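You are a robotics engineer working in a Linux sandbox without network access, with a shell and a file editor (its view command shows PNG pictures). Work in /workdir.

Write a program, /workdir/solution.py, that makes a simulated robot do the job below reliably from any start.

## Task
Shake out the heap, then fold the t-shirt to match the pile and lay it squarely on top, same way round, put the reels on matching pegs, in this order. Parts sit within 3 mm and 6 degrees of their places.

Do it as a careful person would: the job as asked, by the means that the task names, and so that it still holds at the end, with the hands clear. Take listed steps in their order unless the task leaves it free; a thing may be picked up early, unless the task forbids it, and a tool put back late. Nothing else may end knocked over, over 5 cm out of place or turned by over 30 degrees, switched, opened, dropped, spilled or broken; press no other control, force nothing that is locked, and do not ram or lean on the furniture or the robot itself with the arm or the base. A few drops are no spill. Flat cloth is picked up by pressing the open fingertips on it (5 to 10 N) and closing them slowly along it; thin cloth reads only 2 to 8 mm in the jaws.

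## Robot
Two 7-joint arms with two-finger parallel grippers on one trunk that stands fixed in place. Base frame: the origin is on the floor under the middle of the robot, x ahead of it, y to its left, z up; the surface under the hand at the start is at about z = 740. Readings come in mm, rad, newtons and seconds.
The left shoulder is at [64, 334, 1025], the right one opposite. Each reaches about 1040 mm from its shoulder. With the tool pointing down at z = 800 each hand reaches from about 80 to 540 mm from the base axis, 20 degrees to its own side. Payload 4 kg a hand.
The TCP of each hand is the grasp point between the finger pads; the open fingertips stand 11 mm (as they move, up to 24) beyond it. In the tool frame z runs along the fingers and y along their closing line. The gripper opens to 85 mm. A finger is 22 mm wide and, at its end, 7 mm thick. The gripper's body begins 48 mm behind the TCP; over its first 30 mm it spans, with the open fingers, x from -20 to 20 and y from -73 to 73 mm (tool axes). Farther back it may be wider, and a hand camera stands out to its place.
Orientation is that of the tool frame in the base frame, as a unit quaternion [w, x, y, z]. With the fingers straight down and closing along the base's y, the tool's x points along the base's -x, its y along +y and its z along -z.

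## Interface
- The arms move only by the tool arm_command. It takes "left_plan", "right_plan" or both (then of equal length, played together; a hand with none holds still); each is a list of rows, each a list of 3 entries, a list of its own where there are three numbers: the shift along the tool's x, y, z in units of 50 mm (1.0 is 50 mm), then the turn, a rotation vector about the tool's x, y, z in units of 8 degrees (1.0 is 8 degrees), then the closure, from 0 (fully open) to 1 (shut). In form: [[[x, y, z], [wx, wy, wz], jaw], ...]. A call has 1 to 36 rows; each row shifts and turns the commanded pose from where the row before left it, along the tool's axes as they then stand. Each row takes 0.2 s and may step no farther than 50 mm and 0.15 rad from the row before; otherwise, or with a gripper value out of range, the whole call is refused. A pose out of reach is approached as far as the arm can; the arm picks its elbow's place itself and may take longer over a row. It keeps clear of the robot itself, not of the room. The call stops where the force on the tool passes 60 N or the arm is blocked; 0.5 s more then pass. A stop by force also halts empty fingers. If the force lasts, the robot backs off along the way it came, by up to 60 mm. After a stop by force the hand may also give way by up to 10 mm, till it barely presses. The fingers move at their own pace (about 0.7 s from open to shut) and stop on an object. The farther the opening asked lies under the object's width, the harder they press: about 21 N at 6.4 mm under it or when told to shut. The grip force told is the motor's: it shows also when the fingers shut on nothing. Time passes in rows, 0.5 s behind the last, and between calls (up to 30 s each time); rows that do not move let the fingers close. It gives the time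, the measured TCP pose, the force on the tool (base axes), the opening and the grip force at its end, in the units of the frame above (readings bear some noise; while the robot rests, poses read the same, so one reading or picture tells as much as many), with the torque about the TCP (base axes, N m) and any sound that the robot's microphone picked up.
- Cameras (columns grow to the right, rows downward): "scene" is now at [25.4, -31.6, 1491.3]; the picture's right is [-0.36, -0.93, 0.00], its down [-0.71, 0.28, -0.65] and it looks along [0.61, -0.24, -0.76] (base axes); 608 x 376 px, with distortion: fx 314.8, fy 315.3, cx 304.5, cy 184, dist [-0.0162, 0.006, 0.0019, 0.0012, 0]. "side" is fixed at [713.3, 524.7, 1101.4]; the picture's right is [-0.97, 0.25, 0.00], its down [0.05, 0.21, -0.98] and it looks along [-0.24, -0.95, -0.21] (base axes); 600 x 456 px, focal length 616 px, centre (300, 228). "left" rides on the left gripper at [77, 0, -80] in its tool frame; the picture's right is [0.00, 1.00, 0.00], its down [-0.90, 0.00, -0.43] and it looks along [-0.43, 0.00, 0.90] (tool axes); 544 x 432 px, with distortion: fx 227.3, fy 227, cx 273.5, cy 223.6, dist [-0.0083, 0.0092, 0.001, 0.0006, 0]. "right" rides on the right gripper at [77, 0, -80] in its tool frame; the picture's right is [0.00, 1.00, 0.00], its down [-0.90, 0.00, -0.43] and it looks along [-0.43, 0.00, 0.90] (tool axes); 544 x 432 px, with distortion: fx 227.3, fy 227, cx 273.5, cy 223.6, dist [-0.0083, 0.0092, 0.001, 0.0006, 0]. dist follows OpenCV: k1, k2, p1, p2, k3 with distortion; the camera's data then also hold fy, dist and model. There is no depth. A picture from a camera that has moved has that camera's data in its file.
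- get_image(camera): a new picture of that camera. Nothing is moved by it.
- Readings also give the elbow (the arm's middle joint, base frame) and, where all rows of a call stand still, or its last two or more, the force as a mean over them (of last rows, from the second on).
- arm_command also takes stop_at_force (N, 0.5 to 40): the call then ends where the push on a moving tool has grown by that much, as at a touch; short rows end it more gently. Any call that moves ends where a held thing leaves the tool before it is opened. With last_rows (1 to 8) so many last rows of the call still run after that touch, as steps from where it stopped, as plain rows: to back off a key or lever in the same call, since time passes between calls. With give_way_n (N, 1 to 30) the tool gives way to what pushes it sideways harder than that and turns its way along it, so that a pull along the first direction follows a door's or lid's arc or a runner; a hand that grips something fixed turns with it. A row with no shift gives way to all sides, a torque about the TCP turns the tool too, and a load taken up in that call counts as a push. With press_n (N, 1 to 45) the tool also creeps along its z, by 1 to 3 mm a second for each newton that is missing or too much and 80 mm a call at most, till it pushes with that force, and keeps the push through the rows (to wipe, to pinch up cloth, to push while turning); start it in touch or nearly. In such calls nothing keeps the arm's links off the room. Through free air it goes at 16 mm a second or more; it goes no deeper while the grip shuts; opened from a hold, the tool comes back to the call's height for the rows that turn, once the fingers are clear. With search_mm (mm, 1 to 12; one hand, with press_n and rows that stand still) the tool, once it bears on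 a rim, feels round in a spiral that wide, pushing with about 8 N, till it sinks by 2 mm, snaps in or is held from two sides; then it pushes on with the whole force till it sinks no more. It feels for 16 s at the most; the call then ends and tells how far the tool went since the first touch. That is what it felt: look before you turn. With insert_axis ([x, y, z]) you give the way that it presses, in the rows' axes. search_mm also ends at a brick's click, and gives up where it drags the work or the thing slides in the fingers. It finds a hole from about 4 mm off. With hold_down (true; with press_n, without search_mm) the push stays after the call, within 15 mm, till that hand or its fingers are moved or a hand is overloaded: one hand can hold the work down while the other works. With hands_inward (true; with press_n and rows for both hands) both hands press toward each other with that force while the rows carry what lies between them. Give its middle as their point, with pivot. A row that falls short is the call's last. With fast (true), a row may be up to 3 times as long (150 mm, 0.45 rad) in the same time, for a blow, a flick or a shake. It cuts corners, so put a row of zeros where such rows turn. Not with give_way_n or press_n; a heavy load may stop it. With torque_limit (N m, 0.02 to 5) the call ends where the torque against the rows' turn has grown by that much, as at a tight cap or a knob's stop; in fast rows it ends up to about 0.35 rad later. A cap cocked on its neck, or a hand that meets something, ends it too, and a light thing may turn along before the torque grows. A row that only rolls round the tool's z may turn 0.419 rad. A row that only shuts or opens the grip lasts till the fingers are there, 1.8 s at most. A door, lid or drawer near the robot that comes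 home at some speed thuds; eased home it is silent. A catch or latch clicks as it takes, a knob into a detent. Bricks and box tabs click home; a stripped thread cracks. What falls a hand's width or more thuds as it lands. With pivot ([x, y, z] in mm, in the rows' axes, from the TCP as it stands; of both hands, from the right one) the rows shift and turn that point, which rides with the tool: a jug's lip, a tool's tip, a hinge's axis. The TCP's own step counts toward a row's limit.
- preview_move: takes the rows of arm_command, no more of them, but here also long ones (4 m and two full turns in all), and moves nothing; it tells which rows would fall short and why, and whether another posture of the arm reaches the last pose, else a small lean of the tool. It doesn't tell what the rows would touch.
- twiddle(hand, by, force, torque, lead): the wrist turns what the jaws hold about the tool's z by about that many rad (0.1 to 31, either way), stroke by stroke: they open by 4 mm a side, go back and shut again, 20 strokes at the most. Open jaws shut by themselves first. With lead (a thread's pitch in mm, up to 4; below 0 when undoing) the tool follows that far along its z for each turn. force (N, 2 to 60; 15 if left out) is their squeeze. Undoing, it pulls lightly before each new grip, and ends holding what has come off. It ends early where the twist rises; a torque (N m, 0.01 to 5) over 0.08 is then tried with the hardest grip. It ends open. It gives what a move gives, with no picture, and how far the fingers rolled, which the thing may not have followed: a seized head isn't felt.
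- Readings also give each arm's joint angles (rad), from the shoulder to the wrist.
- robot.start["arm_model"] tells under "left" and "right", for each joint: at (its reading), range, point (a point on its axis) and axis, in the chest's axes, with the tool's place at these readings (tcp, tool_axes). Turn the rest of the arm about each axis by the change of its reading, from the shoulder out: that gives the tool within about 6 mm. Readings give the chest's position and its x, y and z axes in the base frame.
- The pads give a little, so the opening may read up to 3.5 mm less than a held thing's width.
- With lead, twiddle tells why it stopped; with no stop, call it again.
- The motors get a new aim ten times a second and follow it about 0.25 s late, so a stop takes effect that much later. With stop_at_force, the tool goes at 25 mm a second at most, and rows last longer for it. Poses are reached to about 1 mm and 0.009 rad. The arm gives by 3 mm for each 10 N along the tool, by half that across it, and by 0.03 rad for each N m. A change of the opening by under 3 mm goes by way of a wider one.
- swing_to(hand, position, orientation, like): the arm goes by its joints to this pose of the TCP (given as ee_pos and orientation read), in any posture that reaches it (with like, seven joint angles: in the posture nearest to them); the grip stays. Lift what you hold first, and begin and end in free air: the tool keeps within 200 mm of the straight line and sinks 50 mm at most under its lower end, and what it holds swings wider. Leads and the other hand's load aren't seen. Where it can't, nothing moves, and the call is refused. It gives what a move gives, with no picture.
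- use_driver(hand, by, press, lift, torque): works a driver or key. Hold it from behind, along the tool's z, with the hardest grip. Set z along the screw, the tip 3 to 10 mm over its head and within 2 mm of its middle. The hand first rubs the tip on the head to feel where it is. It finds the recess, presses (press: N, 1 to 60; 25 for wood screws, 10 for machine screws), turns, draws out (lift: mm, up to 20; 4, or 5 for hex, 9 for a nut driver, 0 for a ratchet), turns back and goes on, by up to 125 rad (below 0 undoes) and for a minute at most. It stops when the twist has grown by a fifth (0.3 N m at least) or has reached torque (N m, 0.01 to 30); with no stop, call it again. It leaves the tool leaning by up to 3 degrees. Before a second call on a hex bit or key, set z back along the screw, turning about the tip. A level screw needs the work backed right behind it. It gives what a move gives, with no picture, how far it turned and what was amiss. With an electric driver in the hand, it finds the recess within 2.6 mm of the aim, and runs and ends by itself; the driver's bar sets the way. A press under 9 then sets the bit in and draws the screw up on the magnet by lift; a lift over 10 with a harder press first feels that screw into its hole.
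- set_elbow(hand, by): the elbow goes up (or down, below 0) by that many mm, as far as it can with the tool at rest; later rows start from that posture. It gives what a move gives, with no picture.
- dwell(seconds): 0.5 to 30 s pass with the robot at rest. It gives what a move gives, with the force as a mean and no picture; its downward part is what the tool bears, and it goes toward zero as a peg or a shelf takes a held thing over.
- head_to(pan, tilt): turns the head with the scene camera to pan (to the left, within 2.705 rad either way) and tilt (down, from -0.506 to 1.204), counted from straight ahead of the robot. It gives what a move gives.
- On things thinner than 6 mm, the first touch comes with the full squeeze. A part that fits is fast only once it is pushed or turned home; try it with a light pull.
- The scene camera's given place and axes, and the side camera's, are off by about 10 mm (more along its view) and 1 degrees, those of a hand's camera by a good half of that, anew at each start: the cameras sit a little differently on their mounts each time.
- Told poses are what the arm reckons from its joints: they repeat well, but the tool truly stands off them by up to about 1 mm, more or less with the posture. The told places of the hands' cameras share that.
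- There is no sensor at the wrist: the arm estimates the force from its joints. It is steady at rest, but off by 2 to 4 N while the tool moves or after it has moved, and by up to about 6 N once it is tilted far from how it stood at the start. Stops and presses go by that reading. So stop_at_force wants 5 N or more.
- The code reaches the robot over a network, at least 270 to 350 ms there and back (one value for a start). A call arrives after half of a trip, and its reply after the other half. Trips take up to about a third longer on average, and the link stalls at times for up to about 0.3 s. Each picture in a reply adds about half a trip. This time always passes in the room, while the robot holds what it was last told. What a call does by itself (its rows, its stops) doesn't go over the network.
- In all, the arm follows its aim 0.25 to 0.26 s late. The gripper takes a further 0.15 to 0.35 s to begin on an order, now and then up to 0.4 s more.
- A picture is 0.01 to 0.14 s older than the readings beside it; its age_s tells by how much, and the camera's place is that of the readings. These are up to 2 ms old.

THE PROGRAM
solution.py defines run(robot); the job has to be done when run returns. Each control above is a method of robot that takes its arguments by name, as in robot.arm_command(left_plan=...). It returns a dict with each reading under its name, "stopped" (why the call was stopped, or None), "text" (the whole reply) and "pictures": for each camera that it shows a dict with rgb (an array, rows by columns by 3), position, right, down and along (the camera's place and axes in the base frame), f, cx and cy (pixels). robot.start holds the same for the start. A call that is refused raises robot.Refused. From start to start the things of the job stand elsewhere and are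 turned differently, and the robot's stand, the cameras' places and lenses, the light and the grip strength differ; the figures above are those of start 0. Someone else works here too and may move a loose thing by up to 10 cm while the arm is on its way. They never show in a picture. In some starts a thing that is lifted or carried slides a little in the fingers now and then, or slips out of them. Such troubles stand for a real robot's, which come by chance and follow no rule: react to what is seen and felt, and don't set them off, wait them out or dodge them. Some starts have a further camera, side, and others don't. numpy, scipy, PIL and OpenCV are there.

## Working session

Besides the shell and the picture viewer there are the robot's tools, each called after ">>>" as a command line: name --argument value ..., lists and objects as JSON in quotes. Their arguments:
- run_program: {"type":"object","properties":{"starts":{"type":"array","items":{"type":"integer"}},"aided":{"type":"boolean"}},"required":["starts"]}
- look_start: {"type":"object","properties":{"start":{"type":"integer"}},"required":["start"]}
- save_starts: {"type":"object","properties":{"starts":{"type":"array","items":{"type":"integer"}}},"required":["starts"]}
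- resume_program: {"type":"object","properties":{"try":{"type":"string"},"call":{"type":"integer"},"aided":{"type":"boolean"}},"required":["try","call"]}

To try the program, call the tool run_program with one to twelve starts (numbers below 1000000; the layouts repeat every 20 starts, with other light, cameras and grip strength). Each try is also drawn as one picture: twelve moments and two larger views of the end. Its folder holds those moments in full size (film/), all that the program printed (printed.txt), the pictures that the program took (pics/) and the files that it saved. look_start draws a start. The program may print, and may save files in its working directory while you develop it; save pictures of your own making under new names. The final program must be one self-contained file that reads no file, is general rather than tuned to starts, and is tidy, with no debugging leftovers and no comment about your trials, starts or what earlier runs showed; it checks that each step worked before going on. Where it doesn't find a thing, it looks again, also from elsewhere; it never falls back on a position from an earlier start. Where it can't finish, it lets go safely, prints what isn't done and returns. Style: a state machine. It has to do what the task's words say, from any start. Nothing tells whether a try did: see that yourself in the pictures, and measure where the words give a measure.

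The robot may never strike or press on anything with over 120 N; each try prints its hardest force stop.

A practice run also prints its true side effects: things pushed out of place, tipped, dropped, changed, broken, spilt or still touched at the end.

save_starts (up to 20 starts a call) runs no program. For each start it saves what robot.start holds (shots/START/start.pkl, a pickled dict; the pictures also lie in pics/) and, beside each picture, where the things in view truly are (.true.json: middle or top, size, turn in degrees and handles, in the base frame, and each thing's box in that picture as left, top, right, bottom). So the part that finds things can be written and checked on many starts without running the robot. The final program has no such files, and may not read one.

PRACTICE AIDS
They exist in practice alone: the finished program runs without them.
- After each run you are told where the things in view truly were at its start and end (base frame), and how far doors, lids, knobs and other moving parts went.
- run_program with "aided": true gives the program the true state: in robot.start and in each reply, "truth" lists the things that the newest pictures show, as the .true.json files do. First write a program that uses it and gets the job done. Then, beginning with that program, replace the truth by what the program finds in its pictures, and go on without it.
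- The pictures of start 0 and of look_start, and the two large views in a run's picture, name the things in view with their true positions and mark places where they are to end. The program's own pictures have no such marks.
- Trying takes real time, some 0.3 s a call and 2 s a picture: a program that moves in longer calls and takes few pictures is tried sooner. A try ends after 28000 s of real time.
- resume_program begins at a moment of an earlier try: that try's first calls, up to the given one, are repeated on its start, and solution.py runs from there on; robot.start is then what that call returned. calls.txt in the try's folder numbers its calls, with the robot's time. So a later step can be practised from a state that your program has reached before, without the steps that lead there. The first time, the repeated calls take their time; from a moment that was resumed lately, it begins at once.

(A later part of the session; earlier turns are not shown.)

```bash
cd /workdir; cat src/c_cloth.py src/d_eyes.py src/g_job.py
```

```text
# ---------------------------------------------------------------------------------------------
# Cloth. In a garment's own frame, d runs from the collar's corners toward the hem and u across.
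# ---------------------------------------------------------------------------------------------

SHIRT_LENGTH, HEM_WIDTH = 385.0, 282.0
NECK_CORNER, SHOULDER_SEAM = (0.0, 48.0), (46.0, 122.0)
CLOTH_LEVEL = TABLE + 4
PILE_TOP = TABLE + 41
PILE_LENGTH, PILE_WIDTH = 195.0, 172.0
CLOTH_GRID = Grid((150, -520), (900, 560), 2.0)


class Frame:
    """A garment's frame on the table."""

    def __init__(self, origin, angle):
        self.origin, self.angle = np.array(origin, float), wrap(angle)
        self.along, self.across = towards(angle), towards(angle + 90)

    def place(self, d, u):
        return self.origin + d * self.along + u * self.across

    def local(self, places):
        return turned(places - self.origin, -self.angle)


def teal(view):
    """How much each pixel has the colour of the shirts, from 0 to 1."""
    red, green, blue = np.moveaxis(np.log(view.colour + 4), -1, 0)
    return np.clip((green - red) / 0.44, 0, 1) * (np.abs(green - blue) < 0.22)


def cloth_outlines(view, z=CLOTH_LEVEL, without=None):
    """The outlines of cloth at height z, leaving out the pile that has this frame."""
    image = teal(view)
    if without:
        box = [vec(without.place(d, u), height) for d in (-12, PILE_LENGTH + 12)
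               for u in (-PILE_WIDTH / 2 - 14, PILE_WIDTH / 2 + 14) for height in (TABLE, PILE_TOP)]
        cv2.fillConvexPoly(image, cv2.convexHull(view.pixels(np.array(box)).astype(np.int32)), 0)
    mask = (view.plan(image, CLOTH_GRID, z) > 0.5).astype(np.uint8)
    return CLOTH_GRID.outlines(cv2.morphologyEx(mask, cv2.MORPH_OPEN, disc(2)), 6000)


def in_full_view(view, outline, z):
    """Whether the outline lies clear of the picture's border and of the open fingers."""
    pixels = view.pixels(at_height(outline, z))
    return pixels.min() > 4 and np.all(pixels.max(0) < (view.rgb.shape[1] - 4, view.centre[1] + 28))


def middle_of(outline):
    return (outline.min(0) + outline.max(0)) / 2


def shows_print(view):
    """Whether the pale print of the shirt's front shows, with cloth on all sides of it."""
    cloth = teal(view) > 0.5
    light = view.colour[..., 0]
    holes = (binary_fill_holes(cloth) & ~cloth).astype(np.uint8)
    count, labels, stats, _ = cv2.connectedComponentsWithStats(holes)
    for k in range(1, count):
        spot = labels == k
        if 25 < stats[k, cv2.CC_STAT_AREA] < 900:
            around = (cv2.dilate(spot.astype(np.uint8), disc(4)) > 0) & cloth
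            if np.percentile(light[spot], 70) > 2.2 * np.median(light[around]):
                return True
    return False


def resampled(line, step):
    run = vec(0, np.cumsum(length(np.diff(line, axis=0))))
    stops = np.linspace(0, run[-1], int(run[-1] / step) + 1)
    return np.stack([np.interp(stops, run, line[:, k]) for k in (0, 1)], -1)


def inward_at(outline, tip, reach=55):
    """The direction from a point of the outline into the cloth."""
    places = Grid.around(tip, reach, 3).places().reshape(-1, 2)
    inside = CLOTH_GRID.sample(CLOTH_GRID.filled(outline), places) * (length(places - tip) < reach)
    return unit(inside @ (places - tip))


def farthest(outline, place):
    return outline[np.argmax(length(outline - place))]


def find_hem(outline, crease=None):
    """The ends of a straight edge as long as the hem with square corners, or None.

    crease is a place where a fold is known to run."""
    line = resampled(np.vstack([outline, outline[:1]]), 3)[:-1]
    ahead, behind = unit(np.roll(line, -10, 0) - line), unit(line - np.roll(line, 10, 0))
    bend = wrap(bearing(ahead) - bearing(behind))
    corners = np.flatnonzero((bend > 45) & (bend == maximum_filter1d(bend, 15, mode="wrap")))
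    best = (1.0, None)
    for first, last in itertools.permutations(corners, 2):
        run = np.roll(line, -first, 0)
        count = (last - first) % len(line)
        span = length(run[count] - run[0])
        if not -45 < span - HEM_WIDTH < 20 or count * 3 > 1.3 * span:
            continue
        if crease is not None and length(run[count // 2] - crease) < 60:
            continue
        edge = Frame(run[0], bearing(run[count - 5] - run[5]))
        local = edge.local(run)
        level, crooked = np.median(local[5:count - 4, 1]), np.std(local[5:count - 4, 1])
        sides = [local[-36:-5], local[count + 6:count + 37]]
        skew = sorted(np.ptp(side[:, 0]) + 99 * (np.ptp(side[:, 1]) < 60) for side in sides)
        ends = np.array([min(sides[0][-8:, 0].mean(), 0), max(sides[1][:8, 0].mean(), local[count, 0])])
        cost = max(skew[1] / 24, crooked / 7, abs(np.ptp(ends) - HEM_WIDTH) / 35)
        if skew[1] > 24:
            ends = np.clip(ends, -6, local[count, 0] + 6)
            cost = max(0.5 + skew[0] / 32, crooked / 2.5, abs(np.ptp(ends) - HEM_WIDTH) / 24)
        best = min(best, (cost, edge.place(ends[:, None], level)), key=lambda entry: entry[0])
    return best[1]


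def fit_frame(outline, model, guess):
    """Lays the model's points onto the outline; returns the frame and each point's distance."""
    tree = cKDTree(resampled(np.vstack([outline, outline[:1]]), 0.7))
    middle = model.mean(0)

    def gaps(values):
        return tree.query(values[:2] + turned(model - middle, values[2]))[0]

    values = vec(guess.place(*middle), guess.angle)
    for scale in (12, 3):
        values = least_squares(gaps, values, loss="cauchy", f_scale=scale, max_nfev=30,
                               jac=lambda v: np.stack([gaps(v + h) - gaps(v - h) for h in np.eye(3) / 2], -1)).x
    return Frame(values[:2] - turned(middle, values[2]), values[2]), gaps(values)


def collar_model(reaches):
    """The outline of the collar and of the shoulders out to these two values of u."""
    half = np.array([(14, 0), (12, 25), NECK_CORNER, SHOULDER_SEAM])
    line = resampled(np.vstack([half[::-1] * (1, -1), half[1:]]), 4)
    return line[(line[:, 1] > reaches[0]) & (line[:, 1] < reaches[1])]


def flat_frame(outline, hem):
    """The frame of a shirt that lies flat and square behind this hem, or None."""
    middle, angle = hem.mean(0), bearing(hem[1] - hem[0]) - 90
    guess = Frame(middle - SHIRT_LENGTH * towards(angle), angle)
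    collar, gaps = fit_frame(outline, collar_model((-112, 112)), guess)
    frame = Frame(collar.origin, bearing(middle - collar.origin))
    square = max(abs(wrap(frame.angle - other)) for other in (angle, collar.angle)) < 6
    whole = abs(length(middle - frame.origin) - SHIRT_LENGTH) < 16 and length(hem[1] - hem[0]) > HEM_WIDTH - 16
    return frame if square and whole and np.percentile(gaps, 90) < 5 else None


def folded_frame(outline, angles=None):
    """The frame of a folded shirt with this outline, and the mean misfit of its shape."""
    side = PILE_WIDTH / 2
    collar = collar_model((-side, side))
    rest = np.array([collar[-1], (PILE_LENGTH - 6, side - 3), (PILE_LENGTH, 0), (PILE_LENGTH - 6, 3 - side), collar[0]])
    model = np.vstack([collar, resampled(rest, 5)])
    centre, _, angle = cv2.minAreaRect(outline.astype(np.float32))
    scaled = centre + (outline - centre) * np.sqrt(abs(area(model) / area(outline)))
    fits = [fit_frame(scaled, model, Frame(centre - PILE_LENGTH / 2 * towards(guess), guess))
            for guess in angles or angle + np.arange(0, 360, 90)]
    return min(((frame, gaps.mean()) for frame, gaps in fits), key=lambda fit: fit[1])


# ---------------------------------------------------------------------------------------------
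# Looking with the hands' cameras
# ---------------------------------------------------------------------------------------------

TABLE_GRID = Grid((200, -680), (960, 520), 1.5)
SEARCH_PLACES = [(560, -470), (700, -480), (400, -480), (560, -250), (750, -200), (350, -200), (560, 0)]


class Eyes:
    """Takes pictures; the right hand's camera is calibrated on the reels and does the measuring."""

    def __init__(self, arms):
        self.arms = arms
        self.mounts = {RIGHT: np.zeros(6)}

    def view(self, camera):
        picture = self.arms.robot.get_image(camera=camera)["pictures"][camera]
        return View(picture, self.mounts.get(camera, np.zeros(6)))

    def look(self, hand, target, distance, **stance):
        self.arms.travel(hand, vantage(hand, target, distance, beside=self.arms.poses([OTHER[hand]]), **stance))
        if self.arms.opening[hand] < FULL_OPENING:
            self.arms.set_opening([hand], FULL_OPENING)
        return self.view(hand)

    def calibrate(self):
        """Finds the reels, calibrates on them and returns the middle of their group."""
        for place in SEARCH_PLACES:
            holes = reel_holes(self.look(RIGHT, vec(place, REEL_TOP), 220), TABLE_GRID)
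            if len(holes) < 3:
                continue
            middle = vec(np.median(holes, 0), REEL_TOP)
            outward = bearing(middle - SHOULDER[RIGHT])
            views = [self.look(RIGHT, middle, distance, yaws=[outward + turn], lean=tilt * towards(outward))
                     for distance, turn, tilt in ((170, -115, 0), (130, 0, 22), (110, 110, 0), (260, 40, 10))]
            sightings = [reel_holes(view, Grid.around(middle, 280, 1.5)) for view in views]
            if sum(len(holes) >= 3 for holes in sightings) >= 3:
                mount, misfit = calibrate(views, sightings)
                if misfit < 1.0:
                    self.mounts[RIGHT] = mount
                    return middle[:2]
        raise Setback("the reels were not found, so the camera could not be calibrated")


# ---------------------------------------------------------------------------------------------
# The job as a state machine
# ---------------------------------------------------------------------------------------------

MOST_SHAKES, MOST_SETBACKS, MOST_REEL_TRIES = 36, 24, 12


class Job:
    """Each state does one step, checks it and returns the next state."""

    def __init__(self, robot):
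        self.arms = Arms(robot)
        self.eyes = Eyes(self.arms)
        self.shirt = ShirtWork(self.arms, self.eyes)
        self.reels = ReelWork(self.arms, self.eyes)
        self.shakes = self.blind_shakes = self.hem_shakes = self.setbacks = 0
        self.peg = self.reel_tries = None
        self.recovery = self.prepare
        self.undone = ["shaking out the heap", "folding the t-shirt", "laying it on the pile",
                       "putting the reels on their pegs"]
        self.steps_done = 0

    def run(self):
        state = self.prepare
        while state:
            try:
                state = state()
            except (Setback, self.arms.robot.Refused) as setback:
                print("Setback:", setback)
                self.setbacks += 1
                state = self.recovery if self.setbacks < MOST_SETBACKS else None
        self.finish()

    def prepare(self):
        self.arms.rest(LEFT)
        self.reels.middle = self.eyes.calibrate()
        self.shirt.find_pile_and_heap()
        return self.survey_shirt

    def survey_shirt(self):
        self.steps_done, self.recovery = 0, self.drop_shirt
        self.shirt.survey()
        if self.shirt.frame:
            return self.fold_sides
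        self.shakes += 1
        if self.shakes > MOST_SHAKES:
            return None
        return self.lay_flat if self.shirt.hem is not None and self.hem_shakes < 3 else self.shake_out

    def shake_out(self):
        """Takes the shirt by the corner that hung lowest, in rounds that begin afresh at its top."""
        shirt = self.shirt
        turn = self.blind_shakes % 7
        self.blind_shakes += 1
        self.hem_shakes = 0
        tip = shirt.lowest_tip()
        other = farthest(shirt.outline, tip)
        if turn == 0 and area(shirt.outline) < 55000:
            shirt.shake_by_top()
        elif turn in (1, 6) or length(other - tip) < 345:
            shirt.shake_by_one_tip(tip)
        else:
            shirt.shake_by_two_tips(np.array([tip, other]))
        return self.survey_shirt

    def lay_flat(self):
        self.blind_shakes = 2
        self.hem_shakes += 1
        self.shirt.hang_by_hem(shaking=self.hem_shakes > 1)
        return self.survey_shirt

    def fold_sides(self):
        self.steps_done, self.hem_shakes, self.blind_shakes = 1, 0, 0
        self.shirt.fold_side(1)
        self.shirt.fold_side(-1)
        return self.fold_across

    def fold_across(self):
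        self.shirt.fold_across()
        self.shirt.measure_packet()
        return self.stack

    def stack(self):
        self.steps_done = 2
        if not self.shirt.measure_pile(self.shirt.pile.place(PILE_LENGTH / 2, 0)):
            self.shirt.find_pile_and_heap()
        self.shirt.stack()
        return self.check_stack

    def check_stack(self):
        self.shirt.view_of_pile(self.shirt.pile.place(PILE_LENGTH / 2, 0))
        return self.find_pegs

    def drop_shirt(self):
        holding = [hand for hand in HANDS if self.arms.opening[hand] == 0]
        if holding:
            self.shirt.release(holding, 60)
        self.shirt.held = []
        return self.survey_shirt

    def find_pegs(self):
        self.steps_done, self.recovery = 3, self.find_pegs
        self.reels.find_pegs()
        self.reel_tries = np.zeros(len(self.reels.pegs), int)
        self.recovery = self.put_reel_back
        return self.find_reels

    def open_pegs(self):
        """The pegs that still wait for their reel, the farthest first."""
        order = np.argsort(-length(self.reels.pegs[:, :2] - SHOULDER[RIGHT][:2]))
        return [peg for peg in order if peg not in self.reels.filled and self.reel_tries[peg] < MOST_REEL_TRIES]

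    def find_reels(self):
        self.reels.find_reels(self.open_pegs())
        return self.choose_reel

    def choose_reel(self):
        """Stray reels come first, as they may be in the way; a reel that keeps failing counts as one."""
        pegs = self.open_pegs()
        if not pegs:
            return self.check_reels
        strays = [peg for peg in pegs if self.reels.reel_for(peg) is None or self.reel_tries[peg] % 4 == 3]
        self.peg = (strays or pegs)[0]
        self.reel_tries[self.peg] += 1
        return self.fetch_stray if strays else self.move_reel

    def move_reel(self):
        self.reels.pick(self.reels.reel_for(self.peg), self.peg)
        self.reels.put(self.peg)
        return self.choose_reel

    def fetch_stray(self):
        found = self.reels.find_stray(self.peg)
        if found is None:
            self.reel_tries[self.peg] += MOST_REEL_TRIES // 3
        elif self.reels.is_seated(self.peg, *found):
            self.reels.filled.add(self.peg)
        else:
            self.reels.stand_up(*found)
        return self.find_reels

    def put_reel_back(self):
        self.reels.put_back()
        return self.find_reels

    def check_reels(self):
        self.reels.check_pegs()
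        if self.open_pegs():
            return self.find_reels
        self.steps_done += len(self.reels.filled) == len(self.reels.pegs)
        return None

    def finish(self):
        self.arms.rest(LEFT, RIGHT)
        if self.steps_done < len(self.undone):
            print("Not done:", ", ".join(self.undone[self.steps_done:]))


def run(robot):
    Job(robot).run()
```

```bash
cd /workdir; cat src/b_vision.py; cat src/f_reels.py
```

```text
# ---------------------------------------------------------------------------------------------
# Pictures
# ---------------------------------------------------------------------------------------------

class Grid:
    """A raster over a level patch of the base frame: rows run along x, columns along y."""

    def __init__(self, low, high, step):
        self.low, self.step = np.array(low, float), step
        self.shape = tuple(int(n) for n in (np.array(high) - self.low) // step + 1)

    @classmethod
    def around(cls, centre, reach, step):
        return cls(centre[:2] - reach, centre[:2] + reach, step)

    def places(self, cells=None):
        cells = np.moveaxis(np.indices(self.shape), 0, -1) if cells is None else cells
        return self.low + self.step * np.asarray(cells, float)

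    def cells(self, places):
        return (np.asarray(places, float) - self.low) / self.step

    def sample(self, image, places):
        cells = self.cells(places).reshape(-1, 2).T
        return map_coordinates(image.astype(np.float32), cells, order=1).reshape(np.shape(places)[:-1])

    def filled(self, outline):
        corners = np.round(self.cells(outline)[:, ::-1] * 16).astype(np.int32)
        return cv2.fillPoly(np.zeros(self.shape, np.uint8), [corners], 1, shift=4) > 0

    def outlines(self, mask, least_area):
        """Anticlockwise outlines of the mask's patches, the largest first."""
        found, _ = cv2.findContours(mask.astype(np.uint8), cv2.RETR_EXTERNAL, cv2.CHAIN_APPROX_NONE)
        found = [self.places(c[:, 0, ::-1]) for c in found]
        found = [o if area(o) > 0 else o[::-1] for o in found if abs(area(o)) > least_area]
        return sorted(found, key=area, reverse=True)


def area(outline):
    x, y = outline.T
    return (x @ np.roll(y, -1) - y @ np.roll(x, -1)) / 2


def at_height(places, z):
    places = np.asarray(places, float)
    return np.concatenate([places, np.broadcast_to(z, places.shape[:-1])[..., None]], -1)


def disc(radius):
    return cv2.getStructuringElement(cv2.MORPH_ELLIPSE, (2 * radius + 1,) * 2)


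class View:
    """A picture and its camera; mount is the camera's true turn (rad) and shift off its told place."""

    def __init__(self, picture, mount=np.zeros(6)):
        self.rgb = picture["rgb"]
        self.told_place = np.array(picture["position"], float)
        self.told_axes = Rotation.from_matrix(np.array([picture[k] for k in ("right", "down", "along")]).T)
        self.focal = vec(picture["f"], picture.get("fy", picture["f"]))
        self.centre = vec(picture["cx"], picture["cy"])
        self.distortion = np.array(picture.get("dist", np.zeros(5)), float)
        self.remount(mount)

    def remount(self, mount):
        self.axes = (self.told_axes * Rotation.from_rotvec(mount[:3])).as_matrix()
        self.place = self.told_place + self.told_axes.apply(mount[3:])

    def pixels(self, points):
        local = (points - self.place) @ self.axes
        x, y = np.moveaxis(np.clip(local[..., :2] / np.maximum(local[..., 2:], 1e-3), -2.5, 2.5), -1, 0)
        k1, k2, p1, p2, _ = self.distortion
        r2 = x * x + y * y
        gain = 1 + k1 * r2 + k2 * r2 * r2
        return self.centre + self.focal * np.stack([x * gain + 2 * p1 * x * y + p2 * (r2 + 2 * x * x),
                                                    y * gain + 2 * p2 * x * y + p1 * (r2 + 2 * y * y)], -1)

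    def on_level(self, pixels, z):
        matrix = np.array([[self.focal[0], 0, self.centre[0]], [0, self.focal[1], self.centre[1]], [0, 0, 1]])
        flat = cv2.undistortPoints(np.reshape(pixels, (-1, 1, 2)).astype(float), matrix, self.distortion)
        rays = at_height(flat[:, 0], 1.0) @ self.axes.T
        return (self.place + rays * (z - self.place[2]) / rays[:, 2:])[:, :2].reshape(np.shape(pixels))

    def read(self, image, points):
        """The image's values where these points show; zero outside of it."""
        pixels = self.pixels(points).astype(np.float32)
        grid = pixels.reshape(-1, pixels.shape[-2], 2)
        values = cv2.remap(image, grid[..., 0], grid[..., 1], cv2.INTER_LINEAR)
        return values.reshape(pixels.shape[:-1] + image.shape[2:])

    def plan(self, image, grid, z):
        """The image as seen from straight above, for things at height z."""
        return self.read(image, at_height(grid.places(), z))

    def shows(self, points):
        return self.read(np.ones(self.rgb.shape[:2], np.float32), points) > 0.99

    def colour(self):
        """The picture with the cast taken out that the grey table and walls show."""
        rgb = cv2.GaussianBlur(self.rgb.astype(np.float32), (0, 0), 0.6) + 5
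        sample = np.log(rgb[::4, ::4].reshape(-1, 3))
        tint = sample - sample.mean(1, keepdims=True)
        grey = (sample.mean(1) > np.log(55)) & (sample.max(1) < np.log(250)) & (np.ptp(tint, axis=1) < 0.33)
        return rgb / np.exp(np.median(tint[grey], 0)).astype(np.float32) if grey.any() else rgb


# ---------------------------------------------------------------------------------------------
# Reels and pegs
# ---------------------------------------------------------------------------------------------

REEL_RADIUS, REEL_HEIGHT = 17.0, 36.0
REEL_TOP = TABLE + REEL_HEIGHT
BOARD_TOP, DISC_RADIUS, PEG_HEIGHT = TABLE + 12.5, 21.0, 34.0
WOOD_HUE = 29.0


def is_wood(colour):
    red, green, blue = np.moveaxis(np.log(np.maximum(colour, 1)), -1, 0)
    return (red - green > 0.06) & (red - green < 0.42) & (green - blue > 0.1) & (green - blue < 0.62)


def reel_holes(view, grid, z=REEL_TOP, shaded=False):
    """The middles of upright reels' tops at height z: dark holes ringed with wood, which shade discolours."""
    colour = view.plan(view.colour, grid, z)
    light = cv2.GaussianBlur(np.log(colour[..., 0] + colour[..., 1] + 1), (0, 0), 1.2 / grid.step)
    wood = (is_wood(colour) | shaded).astype(np.float32)
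    ring = np.round(towards(np.arange(0, 360, 30)) * 11 / grid.step).astype(int)
    darkest = np.min([np.roll(light, r, (0, 1)) for r in ring], 0)
    wooden = np.mean([np.roll(wood, r, (0, 1)) for r in ring], 0)
    depth = np.where(wooden > 0.8, darkest - light, 0)
    peaks = (depth > 0.25) & (depth == cv2.dilate(depth, disc(int(14 / grid.step))))
    holes = []
    for hole in grid.places(np.argwhere(peaks)):
        for _ in range(2):
            places = Grid.around(hole, 9, 0.5).places()
            value = view.read(view.colour, at_height(places, z)).sum(-1)
            distance = length(places - hole)
            rim, core = np.median(value[(distance > 7.5) & (distance < 9)]), value[distance < 4].min()
            weight = np.clip((rim - value) / (rim - core + 1e-6) - 0.3, 0, 0.4) * (distance < 8) + 1e-9
            hole = np.tensordot(weight, places, 2) / weight.sum()
        holes.append(hole)
    return np.reshape(holes, (-1, 2))


def calibrate(views, sightings):
    """The camera's mount that makes the reels' holes agree between views, and the misfit in pixels.

    sightings holds, for each view, the holes as they show with the camera where it is told to be."""
    pixels = [view.pixels(at_height(holes, REEL_TOP)) for view, holes in zip(views, sightings)]
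    marks = max(sightings, key=len)
    pairs = [cKDTree(marks).query(holes) for holes in sightings]
    pairs = [(seen[gap < 24], index[gap < 24]) for seen, (gap, index) in zip(pixels, pairs)]
    slack = vec([np.radians(0.8)] * 3, 5, 5, 10)

    def misfit(values):
        points = at_height(values[6:].reshape(-1, 2), REEL_TOP)
        for view in views:
            view.remount(values[:6] * slack)
        errors = [(view.pixels(points[index]) - seen).ravel() for view, (seen, index) in zip(views, pairs)]
        return vec(*errors, 0.2 * values[:6])

    fit = least_squares(misfit, vec(np.zeros(6), marks.ravel()), loss="soft_l1", f_scale=0.5, max_nfev=25)
    return fit.x[:6] * slack, np.sqrt(np.mean(misfit(fit.x) ** 2))


def chroma(colour):
    """Hue and saturation as a vector: red lies along the first axis, grey at the origin."""
    return colour @ np.array([[1, -0.5, -0.5], [0, 0.866, -0.866]]).T / (colour.max(-1, keepdims=True) + 1e-6)


def wool_chroma(view, place, foot=TABLE):
    """The colour of a reel's side, the longer the better this view shows it."""
    offset = view.place[:2] - place
    slant = length(offset) / (view.place[2] - foot)
    around = place + 15 * towards(bearing(offset) + np.linspace(-35, 35, 7))
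    values = chroma(view.read(view.colour, np.stack([at_height(around, foot + z) for z in (8, 12, 16, 20)])))
    return np.mean(values * length(values)[..., None] ** 2, (0, 1)) * np.clip((slant - 0.15) / 0.25, 0, 1)


def fit_circle(view, centre, radius, z):
    """Moves a circle onto the sharpest change of colour around it; also gives the share that fits."""
    spokes, radii = towards(np.arange(0, 360, 7.5)), radius + np.arange(-5, 5.01, 0.25)
    for _ in range(3):
        places = centre + spokes[:, None] * radii[:, None]
        colour = np.sqrt(view.read(view.colour, at_height(places, z)))
        change = length(colour[:, 8:] - colour[:, :-8])
        edge = places[np.arange(len(spokes)), change.argmax(1) + 4]
        fit = least_squares(lambda v: vec(length(edge - v[:2]) - v[2], 0.7 * (v[2] - radius)), vec(centre, radius),
                            loss="cauchy", f_scale=0.6)
        centre = fit.x[:2]
    return centre, np.mean(np.abs(fit.fun) < 1.3)


def peg_discs(view, grid):
    """The coloured discs that the pegs stand on, as rows of x, y and hue."""
    colour = cv2.GaussianBlur(view.plan(view.colour, grid, BOARD_TOP), (0, 0), 1.0 / grid.step)
    root, values = np.sqrt(colour), chroma(colour)
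    brown = (length(values) > 0.15) & (np.abs(bearing(values) - 22) < 25)
    steps, insides, boards = [], [], []
    for spoke in towards(np.arange(0, 360, 22.5)):
        inner, outer = (np.round(spoke * (DISC_RADIUS + k) / grid.step).astype(int) for k in (-4, 4))
        steps.append(length(np.roll(root, inner, (0, 1)) - np.roll(root, outer, (0, 1))))
        insides.append(np.roll(values, inner, (0, 1)))
        boards.append(np.roll(brown, outer, (0, 1)))
    inside = np.mean(insides, 0)
    even = (np.mean(length(np.array(insides) - inside), 0) < 0.12) & (length(inside) > 0.3)
    score = np.where(even & (np.mean(boards, 0) > 0.7), np.sort(steps, 0)[3], 0).astype(np.float32)
    peaks = np.argwhere((score > 1.2) & (score == cv2.dilate(score, disc(int(DISC_RADIUS / grid.step)))))
    circles = [(*fit_circle(view, grid.places(cell), DISC_RADIUS, BOARD_TOP), inside[tuple(cell)]) for cell in peaks]
    return np.reshape([vec(centre, bearing(hue)) for centre, share, hue in circles if share > 0.6], (-1, 3))


def wool_and_wood(view, hue):
    """How much each pixel has the colour of this wool, and how much that of a reel's pale wood."""
    values = chroma(view.colour)
    least = 0.46 if abs(wrap(hue - WOOD_HUE)) < 24 else 0.26
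    wool = np.exp(-(wrap(bearing(values) - hue) / 14) ** 2) * np.clip((length(values) - least) / 0.1, 0, 1)
    pale = np.clip(view.colour[..., 0] / np.median(view.colour[..., 0]) / 0.25 - 3.2, 0, 1)
    wood = np.exp(-(length(values - 0.35 * towards(WOOD_HUE)) / 0.13) ** 2) * pale
    return np.stack([wool, wood], -1).astype(np.float32)


def wool_patches(view, grid, hue):
    """Places where this wool's colour shows, the plainest first."""
    share = cv2.GaussianBlur(view.plan(wool_and_wood(view, hue), grid, TABLE + 24)[..., 0], (0, 0), 8 / grid.step)
    peaks = np.argwhere((share > 0.4) & (share == cv2.dilate(share, disc(int(16 / grid.step)))))
    return grid.places(peaks[np.argsort(-share[tuple(peaks.T)])])


def reel_likeness(view, colours, centres, axes):
    """For each pose of a reel, how well the view shows wool and wood where that pose has them."""
    sight = unit(view.place - centres)
    end_on = np.sum(sight * axes, -1, keepdims=True)
    front = unit(sight - end_on * axes)
    basis = np.stack([front, np.cross(axes, front), axes * np.sign(end_on + 1e-9)], 1)

    def shares(radii, angles, levels):
        model = [vec(r * towards(a), h) for r in radii for a in angles for h in levels]
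        return view.read(colours, centres[:, None] + np.array(model) @ basis).mean(1)

    side = shares([16], (-62, -40, -14, 14, 40, 62), (-12, -6, 0, 6, 11))[:, 0]
    rims = shares([17], (-50, -17, 17, 50), (-16.3, 16.3)) @ (-0.5, 1)
    face = shares([8, 14.5], range(0, 360, 45), [18]) @ (-1, 1)
    beside = shares([21], (-95, 95), (-9, 0, 9))[:, 0]
    facing = np.abs(end_on[:, 0])
    return (1 - 0.6 * facing ** 2) * (side + 0.4 * rims) + 0.84 * facing ** 2 * face - 0.4 * beside


def fit_reel(views, pegs, peg, place):
    """The middle and the axis of this peg's reel near a place, however it lies, and how well the views agree."""
    random = np.random.default_rng(0)
    colours = [wool_and_wood(view, pegs[peg, 2]) for view in views]
    own_disc = at_height(pegs[peg, :2] + (DISC_RADIUS + 1) * towards(np.arange(0, 360, 15)), BOARD_TOP)
    for view, colour in zip(views, colours):
        doubt = cv2.fillConvexPoly(np.ones(colour.shape[:2], np.float32), view.pixels(own_disc).astype(np.int32), 0.7)
        colour[..., 0] *= doubt
    count = 6000
    kind = random.random((count, 1))
    axes = unit(random.normal(size=(count, 3)) * np.select([kind < 0.6, kind < 0.8], [vec(1, 1, 0), vec(0, 0, 1)], 1))
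    centres = at_height(place + random.uniform(-32, 32, (count, 2)), TABLE + random.choice([0, 0, 0, 30, 42, 54], count))
    for spread in (4, 3, 2.2, 1.6, 1.1, 0.8, 0.5, 0.3, 0):
        centres[:, 2] = np.maximum(centres[:, 2], ground_at(centres[:, :2], pegs) + REEL_RADIUS)
        scores = np.mean([reel_likeness(view, colour, centres, axes) for view, colour in zip(views, colours)], 0)
        best = np.repeat(np.argsort(-scores)[:int(10 + 20 * spread)], 25)
        centres = centres[best] + random.normal(0, spread, (len(best), 3))
        axes = unit(axes[best] + random.normal(0, spread / 18, (len(best), 3)))
    return centres[0], axes[0] * np.sign(axes[0, 2] + 1e-9), scores.max()


def ground_at(places, pegs):
    """The height of the board around the pegs, and of the table elsewhere."""
    return np.where(length(places[..., None, :] - pegs[:, :2]).min(-1) < 39, BOARD_TOP, TABLE)


# ---------------------------------------------------------------------------------------------
# Putting reels on pegs
# ---------------------------------------------------------------------------------------------

REEL_OPENING, GRIP_HEIGHT, GRIP_DEPTH, STRAY_DEPTH = 48.0, 21.0, 12.0, 9.0
SEATED_TOP = BOARD_TOP + REEL_HEIGHT
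CARRY_RISE = BOARD_TOP + REEL_HEIGHT + 10 - TABLE
WITH_REEL = (24.0, 0.12)
FREE_SPOTS = np.array([(x, y) for x in (670, 570) for y in (-230, -140, -50)], float)
FAR_PLACES = [(850, -500), (850, -250), (750, 50), (280, -560), (330, 0), (560, 200)]


def leaning_pose(point, depth, tilt, yaws):
    """Poses with this point between the fingers, so far from their tips, leaning along the yaw."""
    yaws = np.asarray(yaws, float)[..., None]
    poses = np.concatenate([point + 0 * yaws, tilt * towards(yaws[..., 0]), yaws], -1)
    poses[..., :3] += depth * rotation_of(poses).apply([0, 0, 1])
    return poses


def reel_pose(place, foot, tilt, yaws):
    """Poses that hold an upright reel standing at this place and height."""
    return leaning_pose(vec(place, foot + GRIP_HEIGHT), GRIP_DEPTH, tilt, yaws)


def reel_cost(poses, openings, obstacles):
    """Grows as the right arm nears its limits and as its hand nears the obstacles, which are balls."""
    balls, cost = arm_shape(RIGHT, poses)
    local = np.array([(x, side, z) for x in (-7, 0, 7) for side in (1, -1) for z in (-4, -14, -24, -34)], float)
    local = local * (1, 0, 1) + local * (0, 1, 0) * (np.reshape(openings, (-1, 1, 1)) / 2 + 4)
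    fingers = at_height(poses[:, None, :3] + local @ rotation_of(poses).inv().as_matrix(), 4.0)
    gap = np.minimum(clearance(fingers, obstacles), clearance(balls[:, 2:], obstacles) + 12)
    return cost + (np.maximum(6 - gap, 0) / 1.6) ** 2


def plan_reel_grip(place, peg, obstacles):
    """The lean and the yaws at both ends that keep the arm in reach and the fingers off other things."""
    best = None
    for tilt in (0, 8, -8, 15, -15, 19, -19, 24, -24):
        ends = []
        for end, foot in ((place, TABLE), (peg, BOARD_TOP)):
            yaws = bearing(end - SHOULDER[RIGHT][:2]) + np.arange(-130, 131, 10)
            others = obstacles[length(obstacles[:, :2] - end) > 12]
            ends.append((yaws, reel_cost(reel_pose(end, foot, tilt, yaws), REEL_OPENING, others)
                         + arm_shape(RIGHT, reel_pose(end, TABLE + CARRY_RISE, tilt, yaws))[1]))
        (picks, pick_cost), (puts, put_cost) = ends
        total = pick_cost[:, None] + put_cost + ((picks[:, None] - puts) / 50) ** 2 + (tilt / 15) ** 2
        i, j = np.unravel_index(np.argmin(total), total.shape)
        if best is None or total[i, j] < best[0]:
            best = total[i, j], tilt, picks[i], puts[j]
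    return best[1:]


def plan_stray_grip(centre, axis, obstacles):
    """The pose and the opening to take a reel however it lies, and the lean to set it down with.

    Held across its axis, the reel is stood upright by that lean; held otherwise, it is only moved."""
    yaws = bearing(centre - SHOULDER[RIGHT]) + np.arange(-135, 136, 3)
    skew = np.degrees(np.arcsin(np.abs(towards(yaws + 90) @ axis[:2])))
    askew = np.minimum(skew, 90 - skew)
    openings = towards(skew) @ (2 * REEL_RADIUS, REEL_HEIGHT) + 10 + askew / 4
    turn = wrap(60 - np.degrees(np.arctan2(axis[2], towards(yaws) @ axis[:2])), 180) + 30
    plans = []
    for tilt in (-30, -22, -12, 0, 12, 24, 36, 46, 56):
        poses = leaning_pose(centre, STRAY_DEPTH, tilt, yaws)
        standing = np.clip(tilt + turn, -24, 56)
        short = np.abs(tilt + turn - standing)
        stands = (short < 24) & (skew < 16)
        cost = (reel_cost(poses, openings, obstacles) + np.minimum((askew / 5) ** 2, 10) + (tilt / 40) ** 2
                + np.where(stands, (short / 10) ** 2, 9))
        k = np.argmin(cost)
        plans.append((cost[k], poses[k], openings[k], standing[k] if stands[k] else tilt))
    return min(plans, key=lambda plan: plan[0])[1:]


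def merged(rows, reach):
    """Averages the rows whose first two entries lie within reach of each other."""
    groups = []
    for row in rows:
        group = next((g for g in groups if length(g[0][:2] - row[:2]) < reach), None)
        if group is None:
            groups.append([row])
        else:
            group.append(row)
    return np.reshape([np.median(group, 0) for group in groups], (-1, rows.shape[1]))


class ReelWork:
    """Finds pegs and reels and moves one reel at a time, with the right hand."""

    def __init__(self, arms, eyes):
        self.arms, self.eyes = arms, eyes
        self.middle = self.resting_pose = None
        self.pegs = np.zeros((0, 3))
        self.reels = np.zeros((0, 3))
        self.filled, self.spots_used = set(), set()

    # Looking

    def find_pegs(self):
        for place in [self.middle + (110, 0)] + SEARCH_PLACES:
            rough = peg_discs(self.eyes.look(RIGHT, vec(place, BOARD_TOP), 230), TABLE_GRID)
            if len(rough) < 2:
                continue
            board = vec(rough[:, :2].mean(0), BOARD_TOP)
            outward = bearing(board - SHOULDER[RIGHT])
            found = [peg_discs(self.eyes.look(RIGHT, board, 115, yaws=[outward + turn]), Grid.around(board, 170, 1.5))
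                     for turn in (-25, 60)]
            self.pegs = merged(np.vstack(found), 8)
            if len(self.pegs) >= len(rough):
                return
        raise Setback("the pegs were not found")

    def find_reels(self, wanted):
        """Looks for the reels that stand on the table, from more places while hues are missing."""
        holes, views = np.zeros((0, 2)), []
        groups = [self.middle] + [FREE_SPOTS[k] for k in self.spots_used]
        stances = [(place, lean) for place in groups for lean in ((0, -22), (24, 0))]
        for place, lean in stances + [(place, (10, -10)) for place in SEARCH_PLACES[1:3]]:
            views.append(self.eyes.look(RIGHT, vec(place, REEL_TOP), 190, lean=lean))
            holes = np.vstack([holes, reel_holes(views[-1], TABLE_GRID)])
            places = [p for p in merged(holes, 14) if ground_at(p, self.pegs) == TABLE]
            wool = [sum(wool_chroma(view, p) for view in views) for p in places]
            self.reels = np.reshape([vec(p, bearing(w)) for p, w in zip(places, wool)], (-1, 3))
            if len(views) >= len(stances) and all(self.reel_for(peg) is not None for peg in wanted):
                return

    def reel_for(self, peg):
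        """The index of the reel whose hue is nearest to this peg's, and nearer to it than to any other."""
        gaps = np.abs(wrap(self.reels[:, None, 2] - self.pegs[:, 2]))
        fitting = [k for k in np.argsort(gaps[:, peg]) if gaps[k].argmin() == peg and gaps[k, peg] < 15]
        return fitting[0] if fitting else None

    def close_views(self, place, distance=115):
        outward = bearing(place - SHOULDER[RIGHT][:2])
        return [self.eyes.look(RIGHT, vec(place, TABLE + 24), distance, yaws=[outward + 50 * side],
                               lean=turned((8, -18 * side), outward)) for side in (-1, 1)]

    def likely_places(self, peg):
        """Yields groups of places where this peg's reel may be, looking farther afield as it goes."""
        tried = [self.pegs[peg, :2]]
        if self.reel_for(peg) is not None:
            yield self.reels[[self.reel_for(peg)], :2]
        for count, place in enumerate([FREE_SPOTS[k] for k in self.spots_used] + SEARCH_PLACES + FAR_PLACES):
            view = self.eyes.look(RIGHT, vec(place, TABLE), 260, yaws=[bearing(place - SHOULDER[RIGHT][:2])])
            unknown = [hole for hole in reel_holes(view, TABLE_GRID)
                       if length(np.vstack([self.reels, self.pegs])[:, :2] - hole).min() > 20]
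            for patch in list(wool_patches(view, TABLE_GRID, self.pegs[peg, 2])[:3]) + unknown:
                if length(np.array(tried) - patch).min() > 30:
                    tried.append(patch)
                    yield patch[None]
            if count == len(self.spots_used):
                yield self.pegs[:, :2]

    def find_stray(self, peg):
        """The middle and the axis of this peg's reel, wherever and however it lies, or None."""
        for places in self.likely_places(peg):
            views = self.close_views(places.mean(0), 115 + np.ptp(places[:, 0]) / 5)
            centre, axis, score = max((fit_reel(views, self.pegs, peg, p) for p in places), key=lambda fit: fit[2])
            if score > 0.76:
                return centre, axis
        return None

    def is_seated(self, peg, centre, axis):
        offset = centre - vec(self.pegs[peg, :2], SEATED_TOP - REEL_HEIGHT / 2)
        return length(offset[:2]) < 5 and abs(offset[2]) < 6 and axis[2] > 0.95

    def check_pegs(self):
        """Looks at the board for the pegs that have their own reel seated on them."""
        views = self.close_views(self.pegs[:, :2].mean(0), 150)
        fits = {peg: fit_reel(views, self.pegs, peg, self.pegs[peg, :2]) for peg in self.filled}
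        self.filled = {peg for peg, (centre, axis, score) in fits.items()
                       if score > 0.55 and self.is_seated(peg, centre, axis)}

    def hole_near(self, place, z, reach):
        holes = reel_holes(self.eyes.view(RIGHT), Grid.around(place, 45, 1.0), z, shaded=True)
        holes = holes[length(holes - place) < reach]
        return holes[0] if len(holes) else None

    def obstacles(self):
        """Balls that cover the pegs and the reels, as far as they are known."""
        reels = [vec(reel[:2], TABLE) for reel in self.reels] + [vec(self.pegs[k, :2], BOARD_TOP) for k in self.filled]
        return np.array([vec(peg[:2], BOARD_TOP + z, 5) for peg in self.pegs for z in (6, 14, 22, 30)]
                        + [vec(foot + (0, 0, z), 18) for foot in reels for z in (8, 18, 28)])

    # Handling

    def holds_reel(self):
        return self.arms.opening[RIGHT] == 0 and self.arms.width(RIGHT) > 25

    def grip(self, *approach):
        if self.arms.move(*[{RIGHT: pose} for pose in approach], stop_at_force=8):
            raise Setback("the fingers met something beside the reel")
        self.arms.move({RIGHT: None, "open": 0, "rows": 2})
        self.resting_pose = approach[-1]
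        if not self.holds_reel():
            raise Setback("the fingers did not close on the reel")

    def carry(self, *poses):
        if self.arms.move(*[{RIGHT: pose} for pose in poses], pace=WITH_REEL) or not self.holds_reel():
            raise Setback("the reel was lost on the way")

    def pick(self, index, peg):
        """Takes up a standing reel and brings it over the peg."""
        arms, place, target = self.arms, self.reels[index, :2], self.pegs[peg, :2]
        tilt, yaw, put_yaw = plan_reel_grip(place, target, self.obstacles())
        arms.travel(RIGHT, reel_pose(place, TABLE + 110, tilt, yaw))
        arms.move({RIGHT: reel_pose(place, TABLE + 48, tilt, yaw), "open": REEL_OPENING, "rows": 3})
        place = self.hole_near(place, REEL_TOP, 8)
        if place is None:
            raise Setback("the reel is not where it was")
        self.grip(reel_pose(place, TABLE + 36, tilt, yaw), reel_pose(place, TABLE, tilt, yaw))
        self.reels = np.delete(self.reels, index, 0)
        self.carry(reel_pose(place, TABLE + CARRY_RISE, tilt, yaw),
                   reel_pose(target, TABLE + CARRY_RISE, tilt, put_yaw))

    def put(self, peg):
        arms, target = self.arms, self.pegs[peg, :2]
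        hole = self.hole_near(target, REEL_TOP + CARRY_RISE, 15)
        if hole is None:
            raise Setback("the reel does not show in the hand")
        above = arms.pose(RIGHT) + vec(target - hole, 0, 0, 0, 0)
        seated = above - vec(0, 0, TABLE + CARRY_RISE - BOARD_TOP - 0.5, 0, 0, 0)
        arms.move({RIGHT: above, "rows": 2}, {RIGHT: seated}, stop_at_force=8)
        if arms.pose(RIGHT)[2] > seated[2] + 16 and self.holds_reel():
            down = arms.rotation(RIGHT).inv().apply([0, 0, -1]).tolist()
            arms.move({RIGHT: None, "rows": 3}, press_n=8, search_mm=6, insert_axis=down)
        if arms.pose(RIGHT)[2] > seated[2] + 16:
            raise Setback("the reel did not go onto its peg")
        self.let_go()
        self.filled.add(peg)

    def stand_up(self, centre, axis):
        """Takes a stray reel to a free spot on the table and sets it down there, upright if it can."""
        arms = self.arms
        self.reels = self.reels[length(self.reels[:, :2] - centre[:2]) > 20]
        obstacles = self.obstacles()
        pose, opening, tilt = plan_stray_grip(centre, axis, obstacles[length(obstacles[:, :2] - centre[:2]) > 8])
        options = []
        for k, spot in enumerate(FREE_SPOTS):
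            yaws = bearing(spot - SHOULDER[RIGHT][:2]) + np.arange(-130, 131, 10)
            poses = leaning_pose(vec(spot, TABLE + REEL_HEIGHT / 2), STRAY_DEPTH, tilt, yaws)
            cost = reel_cost(poses, FULL_OPENING, obstacles) + ((yaws - pose[5]) / 90) ** 2 + k / 10
            options.append((cost.min() + 99 * (length(obstacles[:, :2] - spot).min() < 70), k, poses[cost.argmin()]))
        _, spot, goal = min(options, key=lambda option: option[0])

        back = vec(-rotation_of(pose).apply([0, 0, 1]), 0, 0, 0)
        up = vec(0, 0, 80, 0, 0, 0)
        if not arms.travel(RIGHT, pose + 50 * back + up):
            raise Setback("the hand cannot get to the reel")
        arms.move({RIGHT: pose + 50 * back, "open": opening, "rows": 3})
        self.grip(pose)
        self.spots_used.add(spot)
        self.carry(pose + up, goal + up)
        self.resting_pose = goal
        self.put_back()

    def put_back(self):
        """Sets a reel that is still in the hand down on the table, and frees the hand."""
        if self.holds_reel():
            here, down = self.arms.pose(RIGHT), self.resting_pose
            z = max(here[2], down[2] + CARRY_RISE + 10)
            self.arms.move(*[{RIGHT: vec(pose[:2], z, pose[3:])} for pose in (here, down)], pace=WITH_REEL)
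            self.arms.move({RIGHT: down}, stop_at_force=6)
        self.let_go()

    def let_go(self):
        pose = self.arms.pose(RIGHT)
        if self.arms.opening[RIGHT] == 0:
            self.arms.set_opening([RIGHT], max(self.arms.width(RIGHT), 2 * REEL_RADIUS) + 10)
        clear = pose - vec(24 * rotation_of(pose).apply([0, 0, 1]), 0, 0, 0)
        self.arms.move({RIGHT: clear, "rows": 2}, {RIGHT: clear + vec(0, 0, 50, 0, 0, 0)})
```

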